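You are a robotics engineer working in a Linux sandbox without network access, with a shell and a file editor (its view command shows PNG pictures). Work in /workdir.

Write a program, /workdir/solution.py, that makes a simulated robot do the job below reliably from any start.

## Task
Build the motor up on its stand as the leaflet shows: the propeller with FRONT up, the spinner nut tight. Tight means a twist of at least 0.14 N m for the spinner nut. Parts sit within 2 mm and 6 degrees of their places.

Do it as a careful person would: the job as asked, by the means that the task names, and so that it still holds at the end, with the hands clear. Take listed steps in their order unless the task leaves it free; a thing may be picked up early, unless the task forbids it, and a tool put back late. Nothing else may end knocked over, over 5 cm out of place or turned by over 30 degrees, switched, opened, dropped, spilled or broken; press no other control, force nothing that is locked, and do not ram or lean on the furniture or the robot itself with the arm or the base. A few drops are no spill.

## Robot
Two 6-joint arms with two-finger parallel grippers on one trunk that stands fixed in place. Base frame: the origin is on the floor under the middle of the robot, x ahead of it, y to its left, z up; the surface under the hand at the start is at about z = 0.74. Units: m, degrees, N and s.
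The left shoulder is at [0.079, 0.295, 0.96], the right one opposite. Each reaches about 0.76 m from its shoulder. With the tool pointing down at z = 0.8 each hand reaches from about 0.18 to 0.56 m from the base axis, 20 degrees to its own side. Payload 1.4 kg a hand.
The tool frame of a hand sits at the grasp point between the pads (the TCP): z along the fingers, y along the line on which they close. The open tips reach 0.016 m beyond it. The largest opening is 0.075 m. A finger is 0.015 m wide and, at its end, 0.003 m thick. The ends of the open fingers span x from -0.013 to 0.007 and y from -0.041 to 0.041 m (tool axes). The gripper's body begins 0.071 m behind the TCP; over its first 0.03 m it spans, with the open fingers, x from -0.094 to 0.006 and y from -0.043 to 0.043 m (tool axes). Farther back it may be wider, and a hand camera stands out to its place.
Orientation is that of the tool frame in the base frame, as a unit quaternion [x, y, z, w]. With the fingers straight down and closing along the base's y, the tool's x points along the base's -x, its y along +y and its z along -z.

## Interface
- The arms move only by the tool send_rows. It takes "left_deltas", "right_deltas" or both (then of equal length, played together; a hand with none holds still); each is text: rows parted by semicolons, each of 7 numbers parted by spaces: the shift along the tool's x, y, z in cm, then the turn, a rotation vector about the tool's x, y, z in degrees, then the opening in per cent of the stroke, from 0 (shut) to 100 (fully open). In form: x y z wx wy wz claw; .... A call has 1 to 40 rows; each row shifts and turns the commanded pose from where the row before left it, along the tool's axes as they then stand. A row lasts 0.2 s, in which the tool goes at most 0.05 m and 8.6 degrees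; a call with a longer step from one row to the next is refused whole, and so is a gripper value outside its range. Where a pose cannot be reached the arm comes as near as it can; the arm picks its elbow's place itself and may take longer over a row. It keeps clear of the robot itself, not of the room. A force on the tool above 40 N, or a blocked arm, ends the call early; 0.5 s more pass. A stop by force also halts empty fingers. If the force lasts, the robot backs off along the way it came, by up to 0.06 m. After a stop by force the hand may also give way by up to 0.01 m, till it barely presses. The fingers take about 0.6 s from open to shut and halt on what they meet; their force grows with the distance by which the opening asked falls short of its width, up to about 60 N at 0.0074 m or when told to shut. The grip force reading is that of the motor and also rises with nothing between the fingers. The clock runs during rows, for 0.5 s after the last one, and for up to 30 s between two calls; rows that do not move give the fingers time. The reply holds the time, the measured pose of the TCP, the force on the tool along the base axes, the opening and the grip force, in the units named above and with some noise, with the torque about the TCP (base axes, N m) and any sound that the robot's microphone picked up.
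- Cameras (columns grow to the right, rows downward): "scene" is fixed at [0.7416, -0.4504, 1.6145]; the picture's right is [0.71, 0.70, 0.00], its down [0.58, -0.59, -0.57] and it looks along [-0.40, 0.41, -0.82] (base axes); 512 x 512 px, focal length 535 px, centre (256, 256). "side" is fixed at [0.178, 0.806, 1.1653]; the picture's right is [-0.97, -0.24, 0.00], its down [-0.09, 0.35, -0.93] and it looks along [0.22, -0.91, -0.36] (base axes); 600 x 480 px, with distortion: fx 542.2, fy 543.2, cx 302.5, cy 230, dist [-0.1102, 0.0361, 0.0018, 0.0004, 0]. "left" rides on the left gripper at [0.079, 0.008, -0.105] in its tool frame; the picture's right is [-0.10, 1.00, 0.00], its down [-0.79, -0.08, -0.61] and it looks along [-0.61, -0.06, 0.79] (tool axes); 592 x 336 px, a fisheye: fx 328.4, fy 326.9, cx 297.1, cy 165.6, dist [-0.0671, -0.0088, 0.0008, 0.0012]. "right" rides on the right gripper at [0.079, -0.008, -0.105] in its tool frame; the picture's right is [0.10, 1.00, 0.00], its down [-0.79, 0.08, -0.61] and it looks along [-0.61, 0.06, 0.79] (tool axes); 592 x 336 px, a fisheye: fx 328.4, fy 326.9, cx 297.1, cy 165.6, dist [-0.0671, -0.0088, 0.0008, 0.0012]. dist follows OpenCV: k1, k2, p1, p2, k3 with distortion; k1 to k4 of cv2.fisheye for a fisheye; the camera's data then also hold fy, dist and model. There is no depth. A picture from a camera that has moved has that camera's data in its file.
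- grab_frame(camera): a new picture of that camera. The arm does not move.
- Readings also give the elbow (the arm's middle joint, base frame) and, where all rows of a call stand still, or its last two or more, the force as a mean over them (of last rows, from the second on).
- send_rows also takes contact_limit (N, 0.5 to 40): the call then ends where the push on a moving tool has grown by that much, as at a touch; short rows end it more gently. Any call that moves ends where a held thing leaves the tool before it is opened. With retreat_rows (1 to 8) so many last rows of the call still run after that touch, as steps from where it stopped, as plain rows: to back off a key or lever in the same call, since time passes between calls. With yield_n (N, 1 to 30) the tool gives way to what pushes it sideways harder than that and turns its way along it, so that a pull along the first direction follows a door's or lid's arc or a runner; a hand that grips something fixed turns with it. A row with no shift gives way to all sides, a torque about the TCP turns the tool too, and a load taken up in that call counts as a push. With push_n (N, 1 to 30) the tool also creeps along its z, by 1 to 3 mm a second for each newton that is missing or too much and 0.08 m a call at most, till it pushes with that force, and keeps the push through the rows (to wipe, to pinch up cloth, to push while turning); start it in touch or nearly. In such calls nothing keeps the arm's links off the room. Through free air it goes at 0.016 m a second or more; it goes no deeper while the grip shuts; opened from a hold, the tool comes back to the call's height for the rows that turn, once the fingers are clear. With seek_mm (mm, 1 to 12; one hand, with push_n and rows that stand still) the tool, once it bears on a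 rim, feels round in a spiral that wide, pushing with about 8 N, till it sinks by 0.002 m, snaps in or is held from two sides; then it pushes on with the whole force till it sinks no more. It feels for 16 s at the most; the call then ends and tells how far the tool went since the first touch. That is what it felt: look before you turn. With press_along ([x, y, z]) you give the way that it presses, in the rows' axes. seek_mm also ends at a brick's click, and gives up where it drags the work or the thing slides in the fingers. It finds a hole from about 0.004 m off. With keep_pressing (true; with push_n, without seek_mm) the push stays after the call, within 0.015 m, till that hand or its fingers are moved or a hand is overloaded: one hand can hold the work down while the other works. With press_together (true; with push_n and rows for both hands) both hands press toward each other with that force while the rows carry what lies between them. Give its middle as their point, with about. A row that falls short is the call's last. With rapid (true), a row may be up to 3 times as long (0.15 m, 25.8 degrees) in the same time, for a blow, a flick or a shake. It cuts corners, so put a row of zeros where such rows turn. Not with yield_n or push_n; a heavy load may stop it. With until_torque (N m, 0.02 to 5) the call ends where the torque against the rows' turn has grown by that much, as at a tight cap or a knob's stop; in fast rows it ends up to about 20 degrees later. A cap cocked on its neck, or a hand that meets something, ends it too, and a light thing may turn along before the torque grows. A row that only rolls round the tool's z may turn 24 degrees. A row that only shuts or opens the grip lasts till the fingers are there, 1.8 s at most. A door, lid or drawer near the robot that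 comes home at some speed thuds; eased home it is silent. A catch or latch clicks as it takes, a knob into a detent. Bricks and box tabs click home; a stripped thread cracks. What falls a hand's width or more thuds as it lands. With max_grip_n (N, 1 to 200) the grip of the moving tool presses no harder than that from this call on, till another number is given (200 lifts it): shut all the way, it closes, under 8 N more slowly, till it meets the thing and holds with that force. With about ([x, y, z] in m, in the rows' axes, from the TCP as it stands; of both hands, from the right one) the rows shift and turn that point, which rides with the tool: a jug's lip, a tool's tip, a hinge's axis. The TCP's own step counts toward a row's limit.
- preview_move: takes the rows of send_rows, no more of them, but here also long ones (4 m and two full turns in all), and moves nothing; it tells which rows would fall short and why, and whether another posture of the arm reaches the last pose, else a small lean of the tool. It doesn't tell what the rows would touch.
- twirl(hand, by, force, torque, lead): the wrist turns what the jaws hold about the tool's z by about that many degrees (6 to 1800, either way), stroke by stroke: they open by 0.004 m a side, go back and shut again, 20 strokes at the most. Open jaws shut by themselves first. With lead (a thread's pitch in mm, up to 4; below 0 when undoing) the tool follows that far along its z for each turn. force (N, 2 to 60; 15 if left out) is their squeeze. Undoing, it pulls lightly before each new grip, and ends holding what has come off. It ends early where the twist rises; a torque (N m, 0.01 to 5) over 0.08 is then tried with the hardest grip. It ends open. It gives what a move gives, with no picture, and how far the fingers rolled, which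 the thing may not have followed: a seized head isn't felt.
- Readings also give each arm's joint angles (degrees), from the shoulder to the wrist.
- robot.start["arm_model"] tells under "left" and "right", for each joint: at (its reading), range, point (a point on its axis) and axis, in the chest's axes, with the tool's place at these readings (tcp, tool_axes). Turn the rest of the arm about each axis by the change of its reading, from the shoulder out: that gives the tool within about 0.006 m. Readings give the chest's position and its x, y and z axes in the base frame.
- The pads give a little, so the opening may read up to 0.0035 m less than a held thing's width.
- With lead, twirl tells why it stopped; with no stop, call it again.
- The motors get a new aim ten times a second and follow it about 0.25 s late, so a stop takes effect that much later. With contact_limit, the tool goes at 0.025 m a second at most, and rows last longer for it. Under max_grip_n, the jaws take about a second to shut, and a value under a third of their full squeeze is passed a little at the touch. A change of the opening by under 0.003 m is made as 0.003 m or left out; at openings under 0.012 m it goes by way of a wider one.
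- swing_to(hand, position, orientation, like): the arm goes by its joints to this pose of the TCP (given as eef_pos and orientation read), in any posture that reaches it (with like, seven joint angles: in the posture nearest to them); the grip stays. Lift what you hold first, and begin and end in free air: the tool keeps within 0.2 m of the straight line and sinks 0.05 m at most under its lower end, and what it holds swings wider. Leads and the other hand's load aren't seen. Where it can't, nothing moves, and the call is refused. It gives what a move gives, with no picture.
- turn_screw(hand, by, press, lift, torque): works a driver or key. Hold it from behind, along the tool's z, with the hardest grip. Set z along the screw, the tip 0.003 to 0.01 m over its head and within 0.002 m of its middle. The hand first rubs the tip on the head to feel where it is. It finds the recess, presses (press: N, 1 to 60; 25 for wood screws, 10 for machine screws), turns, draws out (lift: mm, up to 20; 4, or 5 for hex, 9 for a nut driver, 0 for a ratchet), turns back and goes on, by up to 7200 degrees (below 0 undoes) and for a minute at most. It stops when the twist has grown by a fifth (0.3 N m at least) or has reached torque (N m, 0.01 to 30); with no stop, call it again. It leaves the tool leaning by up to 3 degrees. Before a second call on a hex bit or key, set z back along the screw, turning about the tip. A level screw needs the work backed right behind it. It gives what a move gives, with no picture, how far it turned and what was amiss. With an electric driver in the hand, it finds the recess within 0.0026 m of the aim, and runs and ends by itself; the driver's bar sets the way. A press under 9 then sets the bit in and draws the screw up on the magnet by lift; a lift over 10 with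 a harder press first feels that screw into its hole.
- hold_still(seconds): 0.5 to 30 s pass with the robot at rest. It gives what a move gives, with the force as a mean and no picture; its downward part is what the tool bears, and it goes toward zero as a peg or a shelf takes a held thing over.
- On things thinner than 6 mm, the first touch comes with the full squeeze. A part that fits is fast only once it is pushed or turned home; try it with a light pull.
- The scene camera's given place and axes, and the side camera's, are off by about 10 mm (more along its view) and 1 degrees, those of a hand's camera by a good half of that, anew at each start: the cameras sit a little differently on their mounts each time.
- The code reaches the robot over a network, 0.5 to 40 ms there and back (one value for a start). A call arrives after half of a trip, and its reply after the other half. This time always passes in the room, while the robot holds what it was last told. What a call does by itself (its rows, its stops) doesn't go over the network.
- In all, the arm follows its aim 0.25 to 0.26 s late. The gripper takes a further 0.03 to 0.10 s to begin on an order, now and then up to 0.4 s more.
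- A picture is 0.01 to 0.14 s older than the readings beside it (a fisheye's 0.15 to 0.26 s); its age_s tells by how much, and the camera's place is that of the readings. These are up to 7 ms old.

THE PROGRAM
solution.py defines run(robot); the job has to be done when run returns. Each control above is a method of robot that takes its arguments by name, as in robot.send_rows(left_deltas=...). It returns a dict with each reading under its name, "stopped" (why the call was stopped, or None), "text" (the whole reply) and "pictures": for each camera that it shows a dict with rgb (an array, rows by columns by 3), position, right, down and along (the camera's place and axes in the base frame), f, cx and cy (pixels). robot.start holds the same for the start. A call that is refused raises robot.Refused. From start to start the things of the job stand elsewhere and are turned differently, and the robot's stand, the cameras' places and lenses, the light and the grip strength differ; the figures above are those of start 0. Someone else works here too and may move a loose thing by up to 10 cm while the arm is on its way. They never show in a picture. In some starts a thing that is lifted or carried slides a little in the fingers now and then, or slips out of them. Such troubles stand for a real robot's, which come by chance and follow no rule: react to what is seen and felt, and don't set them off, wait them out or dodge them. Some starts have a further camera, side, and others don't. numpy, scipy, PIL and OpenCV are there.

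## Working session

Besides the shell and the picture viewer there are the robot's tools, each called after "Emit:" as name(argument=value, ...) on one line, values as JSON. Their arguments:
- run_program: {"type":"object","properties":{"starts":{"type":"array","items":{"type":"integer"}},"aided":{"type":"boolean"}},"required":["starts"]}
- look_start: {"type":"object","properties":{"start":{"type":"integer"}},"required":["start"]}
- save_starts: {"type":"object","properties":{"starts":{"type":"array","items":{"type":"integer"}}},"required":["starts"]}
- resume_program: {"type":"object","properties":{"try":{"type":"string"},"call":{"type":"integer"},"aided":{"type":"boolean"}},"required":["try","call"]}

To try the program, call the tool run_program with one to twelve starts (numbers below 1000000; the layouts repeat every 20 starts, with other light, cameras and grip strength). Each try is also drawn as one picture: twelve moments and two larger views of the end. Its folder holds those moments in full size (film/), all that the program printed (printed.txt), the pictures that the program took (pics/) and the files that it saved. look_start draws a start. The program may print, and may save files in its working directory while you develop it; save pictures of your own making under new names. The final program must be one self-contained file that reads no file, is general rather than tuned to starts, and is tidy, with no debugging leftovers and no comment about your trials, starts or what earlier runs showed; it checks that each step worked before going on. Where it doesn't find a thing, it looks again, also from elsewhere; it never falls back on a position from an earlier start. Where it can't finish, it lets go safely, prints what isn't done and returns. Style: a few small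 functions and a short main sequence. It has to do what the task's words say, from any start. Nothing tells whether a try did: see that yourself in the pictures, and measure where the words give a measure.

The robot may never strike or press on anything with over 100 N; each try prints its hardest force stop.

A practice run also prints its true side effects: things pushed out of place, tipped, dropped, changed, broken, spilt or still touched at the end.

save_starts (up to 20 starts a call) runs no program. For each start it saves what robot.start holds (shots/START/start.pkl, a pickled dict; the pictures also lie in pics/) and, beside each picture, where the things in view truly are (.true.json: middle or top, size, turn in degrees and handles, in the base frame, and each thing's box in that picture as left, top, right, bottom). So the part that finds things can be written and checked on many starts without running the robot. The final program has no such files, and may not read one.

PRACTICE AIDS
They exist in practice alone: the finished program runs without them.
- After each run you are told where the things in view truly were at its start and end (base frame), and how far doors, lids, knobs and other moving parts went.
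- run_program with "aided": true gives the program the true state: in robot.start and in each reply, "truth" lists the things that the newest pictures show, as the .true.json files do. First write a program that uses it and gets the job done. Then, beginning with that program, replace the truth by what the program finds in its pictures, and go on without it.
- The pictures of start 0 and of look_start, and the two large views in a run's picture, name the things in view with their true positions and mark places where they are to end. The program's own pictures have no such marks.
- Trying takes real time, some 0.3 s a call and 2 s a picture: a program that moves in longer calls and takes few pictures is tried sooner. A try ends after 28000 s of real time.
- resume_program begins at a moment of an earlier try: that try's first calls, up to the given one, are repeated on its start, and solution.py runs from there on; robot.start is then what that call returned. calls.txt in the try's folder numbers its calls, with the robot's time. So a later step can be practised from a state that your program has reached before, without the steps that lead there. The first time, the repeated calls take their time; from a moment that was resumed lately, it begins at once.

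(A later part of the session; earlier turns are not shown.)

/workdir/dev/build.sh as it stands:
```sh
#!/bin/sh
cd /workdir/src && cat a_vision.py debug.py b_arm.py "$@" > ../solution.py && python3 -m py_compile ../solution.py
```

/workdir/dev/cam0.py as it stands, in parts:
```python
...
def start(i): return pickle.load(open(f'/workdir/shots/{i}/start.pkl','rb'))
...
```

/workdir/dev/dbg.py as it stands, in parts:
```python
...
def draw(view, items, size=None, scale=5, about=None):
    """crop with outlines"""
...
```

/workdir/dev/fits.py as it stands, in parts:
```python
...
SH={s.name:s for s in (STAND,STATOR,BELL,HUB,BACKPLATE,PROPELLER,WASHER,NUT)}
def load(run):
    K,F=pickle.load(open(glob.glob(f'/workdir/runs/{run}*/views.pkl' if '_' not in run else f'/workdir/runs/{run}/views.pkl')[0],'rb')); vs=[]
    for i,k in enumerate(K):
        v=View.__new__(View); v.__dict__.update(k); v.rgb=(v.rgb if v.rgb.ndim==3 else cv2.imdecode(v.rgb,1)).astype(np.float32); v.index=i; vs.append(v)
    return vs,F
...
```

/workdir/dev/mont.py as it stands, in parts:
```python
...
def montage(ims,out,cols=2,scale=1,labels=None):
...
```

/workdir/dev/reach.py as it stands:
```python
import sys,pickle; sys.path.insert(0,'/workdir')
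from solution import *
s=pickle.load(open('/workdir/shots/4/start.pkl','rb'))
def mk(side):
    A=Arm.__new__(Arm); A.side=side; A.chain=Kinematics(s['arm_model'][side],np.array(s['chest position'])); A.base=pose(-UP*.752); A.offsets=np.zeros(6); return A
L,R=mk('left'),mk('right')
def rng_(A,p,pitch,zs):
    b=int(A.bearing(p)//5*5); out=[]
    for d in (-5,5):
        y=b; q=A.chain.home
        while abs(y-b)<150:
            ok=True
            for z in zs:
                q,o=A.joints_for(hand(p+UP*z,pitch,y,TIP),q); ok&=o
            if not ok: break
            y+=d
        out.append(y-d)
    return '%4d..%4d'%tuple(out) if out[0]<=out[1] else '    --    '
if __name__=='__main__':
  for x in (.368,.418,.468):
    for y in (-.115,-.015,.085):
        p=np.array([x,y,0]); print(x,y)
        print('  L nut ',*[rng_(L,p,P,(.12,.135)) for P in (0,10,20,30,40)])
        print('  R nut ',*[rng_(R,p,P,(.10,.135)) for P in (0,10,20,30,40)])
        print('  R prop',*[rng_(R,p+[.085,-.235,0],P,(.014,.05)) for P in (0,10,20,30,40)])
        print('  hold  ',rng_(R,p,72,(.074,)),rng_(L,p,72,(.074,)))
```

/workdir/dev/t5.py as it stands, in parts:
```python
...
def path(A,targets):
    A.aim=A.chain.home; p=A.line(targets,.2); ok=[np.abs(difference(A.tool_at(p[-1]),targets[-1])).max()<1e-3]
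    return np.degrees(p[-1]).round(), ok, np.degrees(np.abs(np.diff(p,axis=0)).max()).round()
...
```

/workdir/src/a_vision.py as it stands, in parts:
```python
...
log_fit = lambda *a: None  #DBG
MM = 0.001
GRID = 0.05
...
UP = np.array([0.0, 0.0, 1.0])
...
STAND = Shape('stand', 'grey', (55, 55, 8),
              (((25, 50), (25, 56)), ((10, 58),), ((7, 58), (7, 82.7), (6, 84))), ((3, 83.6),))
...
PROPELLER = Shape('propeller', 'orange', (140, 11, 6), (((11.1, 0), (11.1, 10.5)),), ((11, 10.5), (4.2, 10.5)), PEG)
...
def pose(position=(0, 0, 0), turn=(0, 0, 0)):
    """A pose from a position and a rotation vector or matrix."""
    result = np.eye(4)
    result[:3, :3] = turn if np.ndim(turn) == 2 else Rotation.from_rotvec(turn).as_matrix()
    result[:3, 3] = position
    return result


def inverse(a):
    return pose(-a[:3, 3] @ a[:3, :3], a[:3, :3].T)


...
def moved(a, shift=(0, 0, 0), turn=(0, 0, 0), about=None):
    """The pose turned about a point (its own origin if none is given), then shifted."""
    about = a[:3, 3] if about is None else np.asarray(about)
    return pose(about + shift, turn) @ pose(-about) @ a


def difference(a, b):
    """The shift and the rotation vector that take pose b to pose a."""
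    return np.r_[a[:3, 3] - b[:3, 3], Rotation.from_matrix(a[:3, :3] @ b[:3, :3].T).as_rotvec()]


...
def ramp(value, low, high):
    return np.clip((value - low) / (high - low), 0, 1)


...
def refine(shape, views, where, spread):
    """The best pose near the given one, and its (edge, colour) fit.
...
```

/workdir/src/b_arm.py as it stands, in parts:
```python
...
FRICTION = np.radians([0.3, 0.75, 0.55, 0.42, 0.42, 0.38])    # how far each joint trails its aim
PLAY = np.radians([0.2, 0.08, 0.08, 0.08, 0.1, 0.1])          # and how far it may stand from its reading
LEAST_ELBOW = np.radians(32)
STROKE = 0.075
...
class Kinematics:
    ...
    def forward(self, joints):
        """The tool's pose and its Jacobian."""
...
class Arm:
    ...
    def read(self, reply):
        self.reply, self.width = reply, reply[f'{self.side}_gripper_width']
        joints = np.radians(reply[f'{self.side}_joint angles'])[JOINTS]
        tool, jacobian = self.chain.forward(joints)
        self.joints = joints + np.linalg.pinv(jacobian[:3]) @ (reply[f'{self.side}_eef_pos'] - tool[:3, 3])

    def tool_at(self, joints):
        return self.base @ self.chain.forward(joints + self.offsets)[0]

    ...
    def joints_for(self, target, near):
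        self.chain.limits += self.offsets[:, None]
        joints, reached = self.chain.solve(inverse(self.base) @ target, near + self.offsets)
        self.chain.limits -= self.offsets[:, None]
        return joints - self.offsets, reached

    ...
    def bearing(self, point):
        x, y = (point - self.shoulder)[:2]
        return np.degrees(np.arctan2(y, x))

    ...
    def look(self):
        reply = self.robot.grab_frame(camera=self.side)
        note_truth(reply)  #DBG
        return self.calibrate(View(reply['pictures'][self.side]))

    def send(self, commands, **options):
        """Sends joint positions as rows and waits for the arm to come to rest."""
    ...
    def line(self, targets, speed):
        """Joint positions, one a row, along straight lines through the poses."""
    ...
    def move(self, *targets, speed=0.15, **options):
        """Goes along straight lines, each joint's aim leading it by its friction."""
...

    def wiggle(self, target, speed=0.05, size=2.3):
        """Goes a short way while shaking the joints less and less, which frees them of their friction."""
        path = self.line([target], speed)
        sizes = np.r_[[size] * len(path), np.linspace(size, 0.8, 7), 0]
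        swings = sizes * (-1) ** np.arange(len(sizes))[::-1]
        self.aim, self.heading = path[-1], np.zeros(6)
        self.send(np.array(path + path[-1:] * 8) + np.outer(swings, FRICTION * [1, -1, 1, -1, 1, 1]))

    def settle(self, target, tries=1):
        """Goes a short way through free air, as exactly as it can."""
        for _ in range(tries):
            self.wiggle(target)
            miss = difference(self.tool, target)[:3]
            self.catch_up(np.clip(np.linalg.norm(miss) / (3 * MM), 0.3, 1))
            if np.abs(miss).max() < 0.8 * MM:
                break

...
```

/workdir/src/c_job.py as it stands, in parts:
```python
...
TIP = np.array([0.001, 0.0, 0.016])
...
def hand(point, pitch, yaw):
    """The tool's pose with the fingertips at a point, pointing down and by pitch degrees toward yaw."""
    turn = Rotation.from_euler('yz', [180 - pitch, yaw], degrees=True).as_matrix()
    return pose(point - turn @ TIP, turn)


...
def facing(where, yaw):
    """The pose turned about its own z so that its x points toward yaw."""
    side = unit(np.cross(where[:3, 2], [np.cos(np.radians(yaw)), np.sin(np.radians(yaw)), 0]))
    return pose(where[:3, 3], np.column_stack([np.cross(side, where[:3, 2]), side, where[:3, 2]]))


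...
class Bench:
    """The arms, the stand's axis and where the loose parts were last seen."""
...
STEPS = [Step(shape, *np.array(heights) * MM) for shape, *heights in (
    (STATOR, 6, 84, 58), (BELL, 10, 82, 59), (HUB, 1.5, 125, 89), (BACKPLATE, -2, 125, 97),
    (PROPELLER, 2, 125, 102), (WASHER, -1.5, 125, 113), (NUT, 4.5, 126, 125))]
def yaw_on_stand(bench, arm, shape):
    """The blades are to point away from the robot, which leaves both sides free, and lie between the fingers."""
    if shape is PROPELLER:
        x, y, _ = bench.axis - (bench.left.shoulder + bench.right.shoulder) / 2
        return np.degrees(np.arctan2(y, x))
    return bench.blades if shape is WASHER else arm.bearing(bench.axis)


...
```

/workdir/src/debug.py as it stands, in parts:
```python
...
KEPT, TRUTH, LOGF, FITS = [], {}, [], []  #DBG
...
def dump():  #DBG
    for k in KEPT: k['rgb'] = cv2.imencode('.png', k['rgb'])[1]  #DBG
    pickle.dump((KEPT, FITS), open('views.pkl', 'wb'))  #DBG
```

```bash
cd /workdir && ls -l --time-style=full-iso runs/019*/{log.txt,solution.py,film.png} | cut -c30-; for r in 1 11; do sed -n '/^held/,$p' runs/019_start$r/log.txt | grep -v view | sed 's/  */ /g; s/np.float64//; s/ M \[.*\] w/ w/' | cut -c1-170; done
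```

```text
184 1970-01-01 00:00:00.000000000 +0000 runs/019_start0/film.png
831 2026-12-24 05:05:08.898983090 +0000 runs/019_start0/log.txt
001 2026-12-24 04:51:41.045734553 +0000 runs/019_start0/solution.py
243 1970-01-01 00:00:00.000000000 +0000 runs/019_start1/film.png
048 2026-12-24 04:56:33.311006245 +0000 runs/019_start1/log.txt
001 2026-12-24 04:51:42.912758666 +0000 runs/019_start1/solution.py
576 1970-01-01 00:00:00.000000000 +0000 runs/019_start11/film.png
360 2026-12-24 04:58:21.855001370 +0000 runs/019_start11/log.txt
001 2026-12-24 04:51:41.256989484 +0000 runs/019_start11/solution.py
held [ 4.1 -0.02 21.6 ] 40.2
 t 89.6 l 7 move at [505.26 358.91 39.44] err [-5.69 -0.04 -7.1 -0.26 1.37 0.16] F [-0.23, 0.19, -4.59] w 40.2 27.5 
 t 94.9 l 24 move at [452.23 -45.62 118.62] err [-4.72 1.28 -6.92 0.57 0.76 -0.39] F [1.45, -1.18, 0.56] w 39.8 26.3 
 t 97.7 l 11 wiggle at [454.95 -43.5 108.37] err [-2.01 3.41 -9.17 0.91 1.07 0.07] F [-1.91, 1.46, -1.92] w 39.8 26.6 
 grid left (1593, (0.9)) miss [-1. 0.57 -0.95 0.14 -0.2 -0.04] sd [0.33 0.26 0.19]
 FIT assumed stator [16] [457.2 -45.5 85.8] tilt [ 1. -1.] fit [0.53 0.12] ERR [0.2 0.5 0.8] true tilt 2 yaw -31.0
 FIT carried stator [16] [458.6 -46.8 84.2] tilt [ 2. -2.] fit [0.62 0.12] ERR [ 1.6 -0.8 -0.8] true tilt 2 yaw -31.0
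 t 100.9 l 11 wiggle at [456.78 -47.56 107.62] err [-0.91 -0.03 -1.92 0.11 0.06 -0.05] F [-0.99, 1.2, -2.04] w 39.8 26.0 
 grid left (1489, (0.9)) miss [ 0.46 1.48 0.17 -0.07 -0.06 0.08] sd [0.34 0.26 0.19]
 t 103.7 l 11 wiggle at [457.96 -48.11 113.66] err [ 0.28 -0.58 4.12 -0.03 -0.25 -0.26] F [-5.09, 4.34, -2.4] w 39.8 25.7 
land tries 1
 t 106.3 l 10 land at [457.64 -48.42 104.87] err [ 1.71 -2.51 7.44 -0.62 -0.74 -0.01] F [-5.91, 4.91, 0.47] w 39.8 26.3 
ENTERED stator 0.696
 t 109.0 l 11 wiggle at [459.17 -49.57 105.42] err [ 2.21 -2.67 7.88 -0.87 -0.97 0.11] F [-3.31, 2.91, -0.02] w 39.8 25.7 
ENTERED wiggle 0.013
 t 111.8 l 11 wiggle at [458.78 -49.08 105.38] err [ 1.82 -2.18 7.83 -0.55 -0.8 0.03] F [-0.1, 0.28, 0.02] w 39.8 26.5 
ENTERED wiggle 0.088
 t 114.5 l 11 wiggle at [458.98 -49.87 105.19] err [ 2.02 -2.97 7.65 -0.83 -0.79 0.06] F [-3.85, 2.97, 0.68] w 39.8 26.1 
ENTERED wiggle 0.256
 t 117.3 l 11 wiggle at [459.27 -50.07 105.23] err [ 2.31 -3.17 7.69 -0.98 -0.96 0.07] F [-0.25, 0.21, 0.65] w 39.8 25.8 
ENTERED wiggle 0.201
 t 121.2 l 17 wiggle at [465.08 -54.41 103.15] err [ 8.12 -7.51 31.61 -2.47 -2.94 0.13] F [-2.55, 2.49, 6.72] w 39.8 26.3 
DOWN 23.95
 t 124.4 l 13 wiggle at [470.11 -58.37 102.05] err [ 13.15 -11.47 42.51 -3.56 -4.27 0.26] F [0.77, -0.7, 8.52] w 39.8 25.8 
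DOWN 23.034
TROUBLE the stator does not go on
 grid left (1302, (0.89)) miss [-0.14 -1.04 2.47 -0.24 -0.27 -0.04] sd [0.36 0.32 0.22]
held [ 3.77 -0.02 22.33] 40.0
 t 148.1 l 7 move at [566.41 461.57 38.58] err [-4.47 -2.12 -8.5 -0.4 1.42 0.2 ] F [-2.65, -0.26, -3.53] w 40.0 30.6 
 t 153.0 l 22 move at [450.54 99.38 118.22] err [-5.28 -3. -7.87 0.04 1.18 -0.11] F [1.2, -0.59, 0.34] w 40.0 30.2 
 t 155.8 l 11 wiggle at [452.2 104.26 110.17] err [-3.62 1.88 -7.92 0.66 1.07 0.01] F [2.32, -1.11, -1.09] w 40.0 30.6 
 grid left (2091, (0.92)) miss [ 2.44 2.37 0.34 -0.15 -0.29 0.02] sd [0.26 0.24 0.17]
 FIT assumed stator [26] [458.7 104.5 88.5] tilt [ 1. -1.] fit [0.5 0.17] ERR [-0.3 0.5 1.5] true tilt 1 yaw -145.0
 FIT carried stator [26] [460.2 103.4 86.9] tilt [ 3. -1.] fit [0.63 0.13] ERR [ 1.2 -0.6 -0.1] true tilt 1 yaw -145.0
 t 158.9 l 11 wiggle at [455.75 103.13 109.96] err [-1.09 1.27 -0.13 0.09 0.13 0.18] F [0.68, -0.34, -1.89] w 40.0 30.4 
 grid left (2017, (0.92)) miss [-0.39 -0.27 0.27 -0.1 -0.02 -0.18] sd [0.27 0.25 0.17]
 t 161.7 l 11 wiggle at [456.05 101.82 111.92] err [-0.8 -0.03 1.83 -0.12 -0.33 -0.13] F [-0.83, 0.07, -2.31] w 40.0 30.6 
 t 164.5 l 11 wiggle at [457.4 100.23 112.46] err [ 0.57 -1.63 2.37 0.03 -0.22 -0.22] F [-2.28, 1.5, -2.26] w 40.0 30.7 
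 t 167.2 l 11 wiggle at [457.42 101.48 109.04] err [ 0.6 -0.38 -1.05 -0.21 -0.01 0. ] F [0.02, -0.2, -1.28] w 40.0 30.3 
 t 169.9 l 11 wiggle at [455.93 103.06 108.81] err [-0.91 1.21 -1.28 -0.03 0.26 0.2 ] F [-4.2, 2.32, -2.17] w 40.0 31.0 
 t 172.7 l 11 wiggle at [456.22 102.94 109.13] err [-0.63 1.09 -0.95 0.12 0.06 -0.1 ] F [-2.73, 1.03, -1.82] w 40.0 30.5 
 t 175.4 l 11 wiggle at [456.99 101.52 109.16] err [ 0.14 -0.33 -0.93 0.14 -0.03 0.1 ] F [1.3, -0.56, -1.13] w 40.0 30.6 
 t 178.1 l 11 wiggle at [458. 101.58 109.31] err [ 1.15 -0.27 -0.78 0.03 -0.07 -0.06] F [-2.73, 1.22, -2.36] w 40.0 30.6 
land tries 7
 t 180.7 l 10 land at [457.56 101.53 106.06] err [ 3.13 -1.57 8.46 -0.48 -1.2 0.02] F [-0.21, 0.46, 3.04] w 40.0 30.9 
ENTERED stator 0.05
 t 183.4 l 11 wiggle at [457.59 101.01 106.23] err [ 1.78 -1.37 8.14 -0.43 -0.88 -0.03] F [2.06, -1.05, 1.03] w 40.0 30.4 
ENTERED wiggle -0.231
 t 186.1 l 11 wiggle at [458.6 100.77 106.33] err [ 2.78 -1.62 8.24 -0.65 -1. 0.09] F [-1.57, 0.63, 0.65] w 40.0 30.5 
ENTERED wiggle -0.345
 t 188.8 l 11 wiggle at [458.8 100.86 106.4 ] err [ 2.98 -1.52 8.31 -0.66 -1.23 0.12] F [-2.08, 0.63, -0.84] w 40.0 31.2 
ENTERED wiggle -0.437
 t 191.6 l 11 wiggle at [460.87 97.69 106.17] err [ 5.06 -4.69 8.09 -1.05 -1.45 -0.13] F [1.36, -1.1, 0.5] w 40.0 31.2 
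ENTERED wiggle -0.25
 t 195.5 l 17 wiggle at [468.1 94.17 104.45] err [12.28 -8.21 32.36 -2.33 -3.96 -0.05] F [-3.82, 1.78, 7.66] w 40.0 30.2 
DOWN 24.829
 t 198.7 l 13 wiggle at [480.17 89.32 98.31] err [ 24.35 -13.06 38.22 -3.72 -6.72 -0.17] F [-2.34, 0.91, 6.53] w 39.8 29.6 
DOWN 19.086
TROUBLE the stator does not go on
 grid left (1584, (0.92)) miss [-0.37 -0.92 0.92 -0.46 -0.12 -0.19] sd [0.31 0.27 0.16]
```

```bash
cd /workdir && sed -i 's/hand(p+UP\*z,pitch,y,TIP)/hand(p+UP*z,pitch,y)/' dev/reach.py && cat > dev/t11.py <<'E'
import sys; sys.path.insert(0,'/workdir/dev')
from reach import *
for at,err,P in (([470.11,-58.37,102.05],[13.15,-11.47,42.51,-3.56,-4.27,0.26],27),([465.08,-54.41,103.15],[8.12,-7.51,31.61,-2.47,-2.94,0.13],26),([459.27,-50.07,105.23],[2.31,-3.17,7.69,-0.98,-0.96,0.07],23),([458.8,100.86,106.4],[2.98,-1.52,8.31,-0.66,-1.23,0.12],23),([452.2,104.26,110.17],[-3.62,1.88,-7.92,0.66,1.07,0.01],21),([454.95,-43.5,108.37],[-2.01,3.41,-9.17,0.91,1.07,0.07],21)):
    p=np.array(at)*MM+[.008,-.015,0]; T=hand(p,P,L.bearing(p)); T[:3,3]=p
    q,_=L.joints_for(T,L.chain.home); q0,_=L.joints_for(moved(T,-np.array(err[:3])*MM,-np.radians(err[3:])),q); J=L.chain.forward(q)[1]
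    Jt=J[:3]+np.cross(J[3:].T,T[:3,:3]@TIP).T
    print(np.degrees(q-q0), np.degrees(Jt[2]/[80,80,80,10,10,10]), Jt@(Jt[2]/[80,80,80,10,10,10])*1e3)
E
python3 dev/t11.py;  grep -v "^  \(view\|grid\|t \)\|FIT find\|FIT leaning\|FIT assumed" runs/019_start0/log.txt | cut -c1-170 | sed 's/  */ /g' | tail -n +41; grep -n "" runs/019_start1/calls.txt | sed -n 36,42p;  grep -n "" runs/019_start11/calls.txt | sed -n 59,64p
```

```text
[ 0.05 -3.44 -1.92 -0.19  0.3   0.21] [-0.   -0.39 -0.23 -0.44 -0.    0.  ] [ 2.85 -2.55  5.66]
[ 0.07 -2.69 -1.28  0.14  0.19  0.13] [-0.   -0.39 -0.23 -0.41 -0.    0.  ] [ 2.76 -2.47  5.47]
[ 0.06 -0.81  0.05 -0.61 -0.03  0.16] [-0.   -0.38 -0.22 -0.34 -0.    0.  ] [ 2.45 -2.2   5.09]
[-0.   -1.06  0.02 -0.36  0.03  0.11] [-0.   -0.32 -0.21 -0.34 -0.    0.  ] [ 3.   -1.58  3.92]
[0.04 0.71 0.5  0.05 0.1  0.01] [-0.   -0.31 -0.21 -0.29 -0.    0.  ] [ 2.74 -1.44  3.69]
[-0.14  0.83  0.25  0.32 -0.06 -0.05] [-0.   -0.38 -0.22 -0.29 -0.    0.  ] [ 2.24 -1.99  4.82]
ENTERED backplate 8.519
DOWN -0.554
 FIT seated backplate [42, 43] [361.2 -49.6 96.2] tilt [0. 0.] fit [0.76 0.89] ERR [ 0.2 0.4 -0.8] true tilt 0 yaw -108.0
SEAT backplate [ 0.39 0.51 -0.85]
 FIT locate propeller [44, 45] [ 445.3 -284.8 12. ] tilt [0. 0.] fit [0.66 0.68] ERR [ 0.3 0.2 -0. ] true tilt 0 yaw -90.0
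GRIP propeller right 15 90.0 0.473 room 0.067
 FIT ready propeller [46] [ 445.3 -284.8 12. ] tilt [0. 0.] fit [0.67 0.69] ERR [ 0.3 0.2 -0. ] true tilt 0 yaw -90.0
 FIT gripped propeller [47] [ 445.3 -284.4 12. ] tilt [0. 0.] fit [0.5 0.32] ERR [ 0.3 0.6 -0. ] true tilt 1 yaw -90.0
held [ 1.19 0.04 18.11] 21.1
 FIT carried propeller [48] [365.5 -51.4 133.8] tilt [-2. 2.] fit [0.58 0.47] ERR [ 5.5 -0.4 -3.2] true tilt 1 yaw 168.0
land tries 0
ENTERED propeller 7.83
DOWN 0.558
 FIT seated propeller [50, 51] [360.4 -49.9 101.7] tilt [0. 0.] fit [0.47 0.56] ERR [ 0.4 0.1 -0.3] true tilt 0 yaw 169.0
SEAT propeller [-0.64 -0.09 -0.33]
 FIT locate washer [52, 53] [ 320.3 -319.8 12. ] tilt [0. 0.] fit [0.86 0.99] ERR [ 0.3 0.2 -0. ] true tilt 0 yaw -90.0
GRIP washer right 15 -51.761 -6.761 room 0.024
 FIT ready washer [54] [ 320. -319.7 12. ] tilt [0. 0.] fit [0.82 0.9 ] ERR [ 0. 0.3 -0. ] true tilt 0 yaw -90.0
 FIT gripped washer [55] [ 319.9 -319.8 12. ] tilt [0. 0.] fit [0.79 0.65] ERR [-0.1 0.2 -0. ] true tilt 0 yaw -90.0
held [ 0.29 -0.02 14.99] 22.8
 FIT carried washer [56] [367. -51.5 130.9] tilt [-4. 1.] fit [0.75 0.75] ERR [ 6. -0.5 -4.1] true tilt 0 yaw -50.0
land tries 2
ENTERED washer 7.53
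DOWN -0.568
 FIT seated washer [58, 59] [361.8 -49.7 111.6] tilt [0. 0.] fit [0.67 0.79] ERR [ 0.8 0.3 -1.4] true tilt 0 yaw -50.0
SEAT washer [ 1.15 0.23 -1.39]
 FIT locate spinner nut [60, 61] [435. 280.2 0. ] tilt [0. 0.] fit [0.59 0.3 ] ERR [0. 0.2 0. ] true tilt 0 yaw -90.0
GRIP spinner nut left 15 -5.48 -5.48 room 0.098
 FIT ready spinner nut [62] [431. 288. 0.] tilt [0. 0.] fit [0.13 0. ] ERR [ 78. -15. 0.] true tilt 0 yaw -76.0
TROUBLE the spinner nut has moved
36:36 87.4 s grab_frame
37:37 89.6 s send_rows
38:38 94.9 s send_rows
39:39 97.7 s send_rows
40:40 97.7 s grab_frame
41:41 100.9 s send_rows
42:42 101.0 s grab_frame
59:59 145.8 s grab_frame
60:60 148.1 s send_rows
61:61 153.0 s send_rows
62:62 155.8 s send_rows
63:63 155.8 s grab_frame
64:64 158.9 s send_rows
```

```bash
cd /workdir && python3 - <<'E'
s=open('src/b_arm.py').read()
s=s.replace("LEAST_ELBOW =","STIFFNESS = np.array([80, 80, 80, 40, 10, 10])                # N m for each radian\nLEAST_ELBOW =")
a=s.index('    def wiggle('); b=s.index('    def settle(')
s=s[:a]+'''    def wiggle(self, target, speed=0.05, size=2.3, press=0):
        """Goes a short way while shaking the joints less and less, which frees them of their friction.

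        Once there, the fingertips press down with so many newtons.
        """
        path = self.line([target], speed)
        sizes = np.r_[[size] * len(path), np.linspace(size, 0.8, 7), 0]
        shaking = np.outer(sizes * (-1) ** np.arange(len(sizes))[::-1], FRICTION * [1, -1, 1, -1, 1, 1])
        tool, jacobian = self.chain.forward(path[-1])
        give = np.r_[-UP, np.cross(tool[:3, :3] @ TIP, -UP)] @ jacobian / STIFFNESS
        pressing = np.outer(ramp(np.arange(len(sizes)), len(path) - 1, len(path) + 2), press * give)
        self.aim, self.heading = path[-1], np.zeros(6)
        self.send(np.array(path + path[-1:] * 8) + shaking + pressing)

'''+s[b:]
open('src/b_arm.py','w').write(s)
E
cat > src/y0.py <<'E'


def revive(robot, run, index):
    """Rebuilds a bench from an earlier run's views."""
    K, F = pickle.load(open(f'/workdir/runs/{run}/views.pkl', 'rb'))
    for h in ('left', 'right'):
        if h not in robot.start['pictures']: robot.start['pictures'][h] = robot.grab_frame(camera=h)['pictures'][h]
    global find_mount
    last = {k['side']: k for k in K[:index + 1]}
    mounts = [last['left']['mount'], last['right']['mount']]
    find_mount = lambda *a: mounts.pop(0)
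    bench = Bench(robot)
    TRUTH.update(K[index]['truth'])
    for arm in bench.arms:
        k = last[arm.side]
        e = (k['pose'] - arm.tool_at(k['motors']) @ arm.mount)[:2, 3]
        arm.base[:2, 3] += np.round(e / GRID) * GRID
        arm.opening = 0 if arm.reply[arm.side + '_finger_force'] > 10 else arm.width
    shapes = {s.name: s for s in [STAND] + [t.shape for t in STEPS]}
    held = None
    for tag, name, idx, w, f in F:
        if max(idx) > index: break
        if tag in ('find', 'ready'): bench.places[shapes[name]] = w
        if name == 'stand': bench.axis = bench.places.pop(STAND)[:3, 3]
        if tag == 'gripped': held = K[idx[0]]['mount'] @ inverse(K[idx[0]]['pose']) @ w
        if tag == 'seated': bench.places.pop(shapes[name], None); bench.axis[:2] += (w[:2, 3] - bench.axis[:2]) * .5
    bench.busy = getattr(bench, K[index]['side'])
    bench.blades = yaw_on_stand(bench, bench.right, PROPELLER)
    return bench, held
E
cat > src/y1.py <<'E'


def run(robot):
    try:
        bench, held = revive(robot, *(('019_start1', 16) if robot.start['t'] < 120 else ('019_start11', 26)))
        arm, step = bench.left, STEPS[0]
        at = lambda h: facing(pose(bench.axis + UP * h), arm.bearing(bench.axis))
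        rel = lambda: (inverse(at(step.entry)) @ arm.tool @ held)[:3, 3] * 1e3
        for trial, off in enumerate([(0, 0)] * 5 + [(1.5, 0), (-1.5, 0), (0, 1.5), (0, -1.5), (2.5, 0), (-2.5, 0), (0, 2.5), (0, -2.5), (3.5, 0), (-3.5, 0), (0, 3.5), (0, -3.5)]):
            goal = at(step.entry) @ pose(np.r_[off, 0] * MM)
            arm.move(at(step.entry + .03) @ inverse(held), speed=.04)
            arm.settle(moved(goal, UP * .012) @ inverse(held))
            if trial == 0: arm.look()
            arm.settle(moved(goal, UP * .005) @ inverse(held), tries=2)
            out = [rel()]; fix = np.zeros(3)
            for k in range(3):
                arm.wiggle(moved(goal, fix) @ inverse(held), press=2)
                out.append(rel())
                if rel()[2] < -3: break
                fix -= .7 * (arm.tool @ held - goal)[:3, 3] * [1, 1, 0]
            print(off, *np.round(out, 1), 'IN' if rel()[2] < -3 else '--')
    finally:
        dump()
E
dev/build.sh c_job.py y0.py y1.py
```

```text
(no output)
```

Emit:
resume_program(try="019_start1", call=39, aided=true)

```text
start 1: the program ran to its end; ended at 374 s after 108 calls; force stops 0; side effects: motor stator is still touched; picture: runs/020_start1/film.png
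truly, at the start (base frame, m): wound stator middle [0.523, 0.344, 0.763], turned 13.0 degrees; motor bell middle [0.604, 0.054, 0.785], turned -163.0 degrees; drive hub middle [0.428, 0.125, 0.768], turned -90.0 degrees; spinner backplate middle [0.428, -0.255, 0.766], turned -90.0 degrees; large propeller middle [0.553, -0.3, 0.769], turned -90.0 degrees; propeller washer middle [0.428, -0.335, 0.766], turned -90.0 degrees; spinner nut middle [0.543, 0.265, 0.77], turned -90.0 degrees; motor stand middle [0.468, -0.065, 0.794], turned -90.0 degrees; motor board middle [0.458, -0.065, 0.755], turned -90.0 degrees
truly, at the end (base frame, m): wound stator middle [0.467, -0.069, 0.847], turned -30.0 degrees; motor bell middle [0.604, 0.054, 0.785], turned -163.0 degrees; drive hub middle [0.428, 0.125, 0.768], turned -90.0 degrees; spinner backplate middle [0.428, -0.255, 0.766], turned -90.0 degrees; large propeller middle [0.553, -0.3, 0.769], turned -90.0 degrees; propeller washer middle [0.428, -0.335, 0.766], turned -90.0 degrees; spinner nut middle [0.543, 0.265, 0.77], turned -90.0 degrees; motor stand middle [0.468, -0.065, 0.794], turned -90.0 degrees; motor board middle [0.458, -0.065, 0.755], turned -90.0 degrees; motor leaflet middle [0.77, 0.057, 0.873], turned -85.0 degrees; biplane board middle [0.628, -0.065, 0.514], turned -90.0 degrees
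(0, 0) [-1.3  0.2  5.1] [-0.9 -0.3 -7.4] IN
(0, 0) [ 0.2 -0.1  5.2] [-1.3 -0.2 -4.9] IN
(0, 0) [-0.9  0.1  3.5] [-0.6  0.8 -2.9] [-1.1  0.2 -4.9] IN
(0, 0) [-1.   0.1  2.2] [-1.  -0.2 -3.4] IN
(0, 0) [0.6 0.3 5.2] [-0.9  0.8 -3.4] IN
(1.5, 0) [ 1.1 -0.1  4.2] [ 2.1 -0.3 -0.6] [ 1.7  0.6 -0.3] [-0.1 -0.2 -1.3] --
(-1.5, 0) [-0.9  0.6  2.8] [-2.6 -0.6  0.1] [-2.2  0.2 -0. ] [-1.1  0.5 -1.8] --
(0, 1.5) [0.2 1.6 6.5] [1.4 1.3 3. ] [1.1 1.4 2.8] [-0.9  1.3 -5.6] IN
(0, -1.5) [-0.8 -1.4  5.2] [ 2.  -1.9  2.7] [ 2.4 -2.3  2.8] [ 1.  -1.5  3. ] --
(2.5, 0) [2.1 0.1 4.4] [ 3.2 -0.2  2.7] [1.8 1.2 2.9] [2.7 0.5 2.7] --
(-2.5, 0) [-3.2  0.2  4.5] [-0.9 -0.  -1.6] [-0.8  0.2 -4.3] IN
(0, 2.5) [-0.7  2.8  6.2] [1.4 3.5 3.1] [1.7 2.2 2.9] [-1.   2.6  2.9] --
(0, -2.5) [ 1.1 -2.5  3.5] [ 1.1 -2.1  2.6] [ 0.1 -2.2  2.3] [-1.2 -1.6 -1.3] --
(3.5, 0) [ 3.  -0.4  5.5] [5.2 0.9 2. ] [5.2 0.5 1.9] [4.5 0.2 2.4] --
(-3.5, 0) [-3.2 -0.1  4.9] [-1.  0. -3.] IN
(0, 3.5) [0.7 4.4 5.9] [3.  3.6 2.2] [2.6 3.6 2.3] [0.3 2.9 2.1] --
(0, -3.5) [-0.9 -3.3  6.8] [ 1.2 -3.9  2.7] [ 1.4 -3.9  2.6] [ 1.4 -2.8  2.4] --
```

```bash
cd /workdir && grep "find stand" runs/019*/log.txt | cut -c1-200; cat > src/y1.py <<'E'


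def stir(arm, target, radius, press, size, turns=4, per=8):
    joints = arm.joints_for(target, arm.aim)[0]
    tool, jacobian = arm.chain.forward(joints)
    give = np.r_[-UP, np.cross(tool[:3, :3] @ TIP, -UP)] @ jacobian / STIFFNESS
    radii = np.r_[np.linspace(0.25, 1, turns * per), np.linspace(1, 0, 6)] * radius
    n = np.arange(len(radii)); a = n * 2 * np.pi / per
    path = np.column_stack([radii * np.cos(a), radii * np.sin(a)]) @ np.linalg.inv(jacobian)[:, :2].T
    lead = np.clip(6 * np.gradient(path, axis=0) / FRICTION, -1, 1) * FRICTION if size == 0 else np.outer(size * (-1) ** n, FRICTION * [1, -1, 1, -1, 1, 1])
    lead[-1] = 0
    arm.aim, arm.heading = joints, np.zeros(6)
    arm.send(joints + path + lead + np.outer(ramp(n, -1, 3), press * give))

def run(robot):
    try:
        bench, held = revive(robot, *(('019_start1', 16) if robot.start['t'] < 120 else ('019_start11', 26)))
        arm, step = bench.left, STEPS[0]
        at = lambda h: facing(pose(bench.axis + UP * h), arm.bearing(bench.axis))
        rel = lambda: (inverse(at(step.entry)) @ arm.tool @ held)[:3, 3] * 1e3
        first = True
        for cfg in ((.006, 3, 0), (.007, 2.5, 2), (.011, 2.5, 2)):
          print(cfg)
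          for off in [(-1, 0), (2, 0), (-4, 0), (-1, 3), (-1, -3), (4, 0), (-6, 0), (-1, 5)]:
            goal = at(step.entry) @ pose(np.r_[off, 0] * MM)
            arm.move(at(step.entry + .02) @ inverse(held), speed=.06)
            arm.settle(moved(goal, UP * .012) @ inverse(held))
            if first: arm.look(); first = False
            arm.settle(moved(goal, UP * .006) @ inverse(held), tries=2)
            out = [rel()]
            stir(arm, goal @ inverse(held), *cfg)
            out.append(rel())
            print(' ', off, *np.round(out, 1), 'IN' if rel()[2] < -3 else '--')
        v = arm.look(); log_fit('carried', step.shape, [v], *refine(step.shape, [v], arm.tool @ held, (0, 0, 0)))
    finally:
        dump()
E
dev/build.sh c_job.py y0.py y1.py
```

```text
runs/019_start0/log.txt: FIT find stand [4, 5, 7, 8, 11] [360.3 -49.9   0. ] tilt [0. 0.] fit [0.78 0.68] ERR [0.3 0.1 0. ] true tilt 0 yaw -90.0
runs/019_start0/log.txt: FIT find stand [4, 5, 7, 8, 11] [360.3 -49.9   0. ] tilt [0. 0.] fit [0.78 0.68] ERR [0.3 0.1 0. ] true tilt 0 yaw -90.0
runs/019_start1/log.txt: FIT find stand [5, 7, 8, 9, 10, 11] [460.2 -49.8   0. ] tilt [0. 0.] fit [0.7  0.69] ERR [0.2 0.2 0. ] true tilt 0 yaw -90.0
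runs/019_start11/log.txt: FIT find stand [4, 5, 6, 7, 9] [460.3 100.2   0. ] tilt [0. 0.] fit [0.78 0.69] ERR [0.3 0.2 0. ] true tilt 0 yaw -90.0
runs/019_start11/log.txt: FIT find stand [4, 5, 6, 7, 9] [460.3 100.2   0. ] tilt [0. 0.] fit [0.78 0.69] ERR [0.3 0.2 0. ] true tilt 0 yaw -90.0
```

Emit:
resume_program(try="019_start1", call=39, aided=true)

```text
start 1: the program ran to its end; ended at 532 s after 123 calls; force stops 0; side effects: motor stator is still touched; picture: runs/021_start1/film.png
truly, at the start (base frame, m): wound stator middle [0.523, 0.344, 0.763], turned 13.0 degrees; motor bell middle [0.604, 0.054, 0.785], turned -163.0 degrees; drive hub middle [0.428, 0.125, 0.768], turned -90.0 degrees; spinner backplate middle [0.428, -0.255, 0.766], turned -90.0 degrees; large propeller middle [0.553, -0.3, 0.769], turned -90.0 degrees; propeller washer middle [0.428, -0.335, 0.766], turned -90.0 degrees; spinner nut middle [0.543, 0.265, 0.77], turned -90.0 degrees; motor stand middle [0.468, -0.065, 0.794], turned -90.0 degrees; motor board middle [0.458, -0.065, 0.755], turned -90.0 degrees
truly, at the end (base frame, m): wound stator middle [0.467, -0.063, 0.833], turned -28.0 degrees; motor bell middle [0.604, 0.054, 0.785], turned -163.0 degrees; drive hub middle [0.429, 0.125, 0.768], turned -90.0 degrees; spinner backplate middle [0.429, -0.255, 0.766], turned -90.0 degrees; large propeller middle [0.553, -0.3, 0.769], turned -90.0 degrees; propeller washer middle [0.429, -0.335, 0.766], turned -90.0 degrees; spinner nut middle [0.543, 0.265, 0.77], turned -90.0 degrees; motor stand middle [0.467, -0.064, 0.794], turned -90.0 degrees; motor board middle [0.458, -0.065, 0.755], turned -90.0 degrees; motor leaflet middle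 [0.77, 0.057, 0.873], turned -85.0 degrees; biplane board middle [0.628, -0.065, 0.514], turned -90.0 degrees
(0.006, 3, 0)
  (-1, 0) [-0.8 -0.5  9.4] [ -1.    0.  -12.2] IN
  (2, 0) [ 2.6 -0.6  5.6] [ 3.9 -1.  -0.2] --
  (-4, 0) [-4.6 -0.2  6.3] [-1.1 -0.6 -9.7] IN
  (-1, 3) [0.6 3.4 6.3] [2.2 3.3 5.1] --
  (-1, -3) [-0.1 -3.7  6.4] [ 3.3 -2.4  5.1] --
  (4, 0) [ 6.4 -0.5 10.4] [10.1 -0.4  8.9] --
  (-6, 0) [-3.1  1.1 10.1] [ -0.6  -0.6 -13.1] IN
  (-1, 5) [0.2 5.8 9.4] [2.  5.1 8.2] --
(0.007, 2.5, 2)
  (-1, 0) [0.4 0.5 9. ] [ -1.2  -1.6 -16.4] IN
  (2, 0) [-0.7 -0.9  3.1] [-0.6 -0.7 -6.5] IN
  (-4, 0) [-3.7  1.   9.9] [ -0.8   0.  -11.1] IN
  (-1, 3) [-0.5  1.7  5.4] [ -0.9   2.  -13.3] IN
  (-1, -3) [-0.7 -1.7  4.3] [ -0.9  -1.9 -10.6] IN
  (4, 0) [ 4.7 -0.1  9.6] [11.7  0.9  7.8] --
  (-6, 0) [-1.   0.3  5.9] [ -1.2   0.2 -10.4] IN
  (-1, 5) [0.7 5.3 8.6] [5.  5.4 7.8] --
(0.011, 2.5, 2)
  (-1, 0) [-3.3 -0.1  9.7] [-0.6  0.6 -7.4] IN
  (2, 0) [0.2 0.1 6.5] [ -1.5   0.  -11.2] IN
  (-4, 0) [-1.6 -0.1  4.9] [-1.8  0.  -5.6] IN
  (-1, 3) [-1.3  3.1  9.1] [7.9 3.  8.1] --
  (-1, -3) [-0.1 -4.1 12.1] [ 8.8 -4.2  7.6] --
  (4, 0) [ 6.4 -0.6  8.4] [7.7 0.4 7.2] --
  (-6, 0) [-4.7 -0.6  9. ] [ -1.8  -0.4 -10.8] IN
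  (-1, 5) [-0.9  2.8  5.8] [-1.6  2.9 -5. ] IN
```

```bash
cd /workdir/dev && cat > t12.py <<'E'
from t8 import *
np.set_printoptions(precision=1)
ims=[];lab=[]
for r in sys.argv[1:]:
    vs,F=load(r)
    for tag,name,idx,w,f in F:
        if tag=='gripped':
            i=idx[0]; sh=SH[name]; inc=inverse(vs[i].pose)@w; out=[]
            for j in (i-1,i,i+1,i+2):
                v=vs[j]; w0=w if j<=i else v.pose@inc
                w2,f=refine(sh,[v],w0,(1.5,1.5,3)); d=difference(inverse(v.pose)@w2,inverse(v.pose)@w0); out.append(np.r_[d[:3]*1e3,np.degrees(d[3])])
                if j<i+2: ims.append(draw(v,[(sh,w0)])); lab.append(j)
            print(name[:6],*out)
montage(ims[:18],'/workdir/view/a.png',6,5/6,lab)
E
OMP_NUM_THREADS=1 python3 t12.py 019_start0 019_start1 019_start11 010_start4 011_start4; tail -1 ../runs/021_start1/log.txt
```

```text
stator [ 0.1 -0.3  0.3  0.4] [ 0.1 -0.1  1.4 -0.1] [ 0.4 -0.4  2.6  0.7] [ 0.  -0.3  1.7  0.7]
bell [-0.1 -0.  -0.1 -0.2] [-0.1 -0.1  0.1  0.3] [-0.2 -1.4 -0.1  0.7] [-0.1 -1.5 -0.1  0.8]
drive  [-0.4 -0.3  1.  -0.6] [ 0.  -0.2  2.9 -1.3] [-0.2 -0.5  5.4 -1.4] [-0.2 -0.5  5.  -0.9]
backpl [ 1.2 -0.5 -0.7 -0.4] [ 0.3 -0.1  0.1 -0.9] [ 0.3 -0.1  1.6 -1.2] [ 0.3 -0.1  1.3 -1.1]
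propel [-0.1 -0.3  0.2  1. ] [ 0.5  0.2  5.8 -3.7] [-0.1  0.   5.5 -2. ] [-0.2  0.   4.  -1.6]
washer [ 0.1 -0.1  1.7 -1.8] [ 0.  -0.1  3.7 -2.9] [ 0.  -0.1  7.6 -4. ] [ 0.  -0.1  7.7 -4.2]
stator [ 0.2 -0.4  2.3 -0.2] [-0.1 -0.2  2.1  0.4] [ 0.1 -0.4  2.5  1.2] [-0.1 -0.4  2.6  1.2]
stator [ 0.2 -0.4  0.8  0.9] [-0.1 -0.3  1.1  1. ] [-0.2 -0.4  2.4  1.8] [-0.2 -0.4  2.3  1.8]
stator [ 0.1 -0.2 -0.9  0.7] [-0. -0. -0.  0.] [ 0.  -0.3  0.5  0.7] [-0.2 -0.2  1.   0.6]
bell [ 0.6  0.1 -0.1 -0.5] [-0.  0.  0. -0.] [ 0.1 -0.1  0.5  0.2] [-0.  -0.1  0.3  0.2]
drive  [ 0.8 -0.3 -0.7  0.1] [-0.   0.   0.1 -0. ] [-0.  -0.1  2.  -1.1] [ 0.1 -0.1  2.1 -1.6]
backpl [ 0.3  0.4 -2.3  1.5] [ 0. -0.  0. -0.] [-0.1 -0.   0.2  0. ] [-0.1 -0.  -0.1  0.1]
propel [ 0.6  0.1  0.9 -1.7] [ 0.3 -0.2  2.6 -1.8] [ 3.2 -0.1  1.2 -5.3] [ 3.2 -0.1  1.1 -5. ]
washer [ 0.1  0.1 -2.7  1.8] [-0.  -0.   0.1 -0. ] [-0.8 -0.1  3.5 -2. ] [-0.7  0.1  1.5 -0.6]
propel [ 0.7 -0.2  1.1 -0. ] [-0.   0.   4.4 -2.5] [-0.1 -0.2  2.8 -0.7] [ 0.1 -0.1  6.3 -2.6]
washer [ 0.  -0.5  0.7 -1.1] [-0.3 -0.5  4.5 -4.1] [-0.9 -0.6  5.8 -0.6] [-0.9 -0.5  5.7 -0.4]
spinne [ 0.3 -1.6  2.6  3.4] [ 3.1 -2.5 -2.3  6.7] [-0.2 -0.9  3.2  3.4] [-0.1 -0.9  3.   3.5]
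 FIT carried stator [3] [459.2 -48.7  79.3] tilt [0. 0.] fit [0.03 0.45] ERR [ 0.2 -0.7  9.3] true tilt 0 yaw -28.0
```

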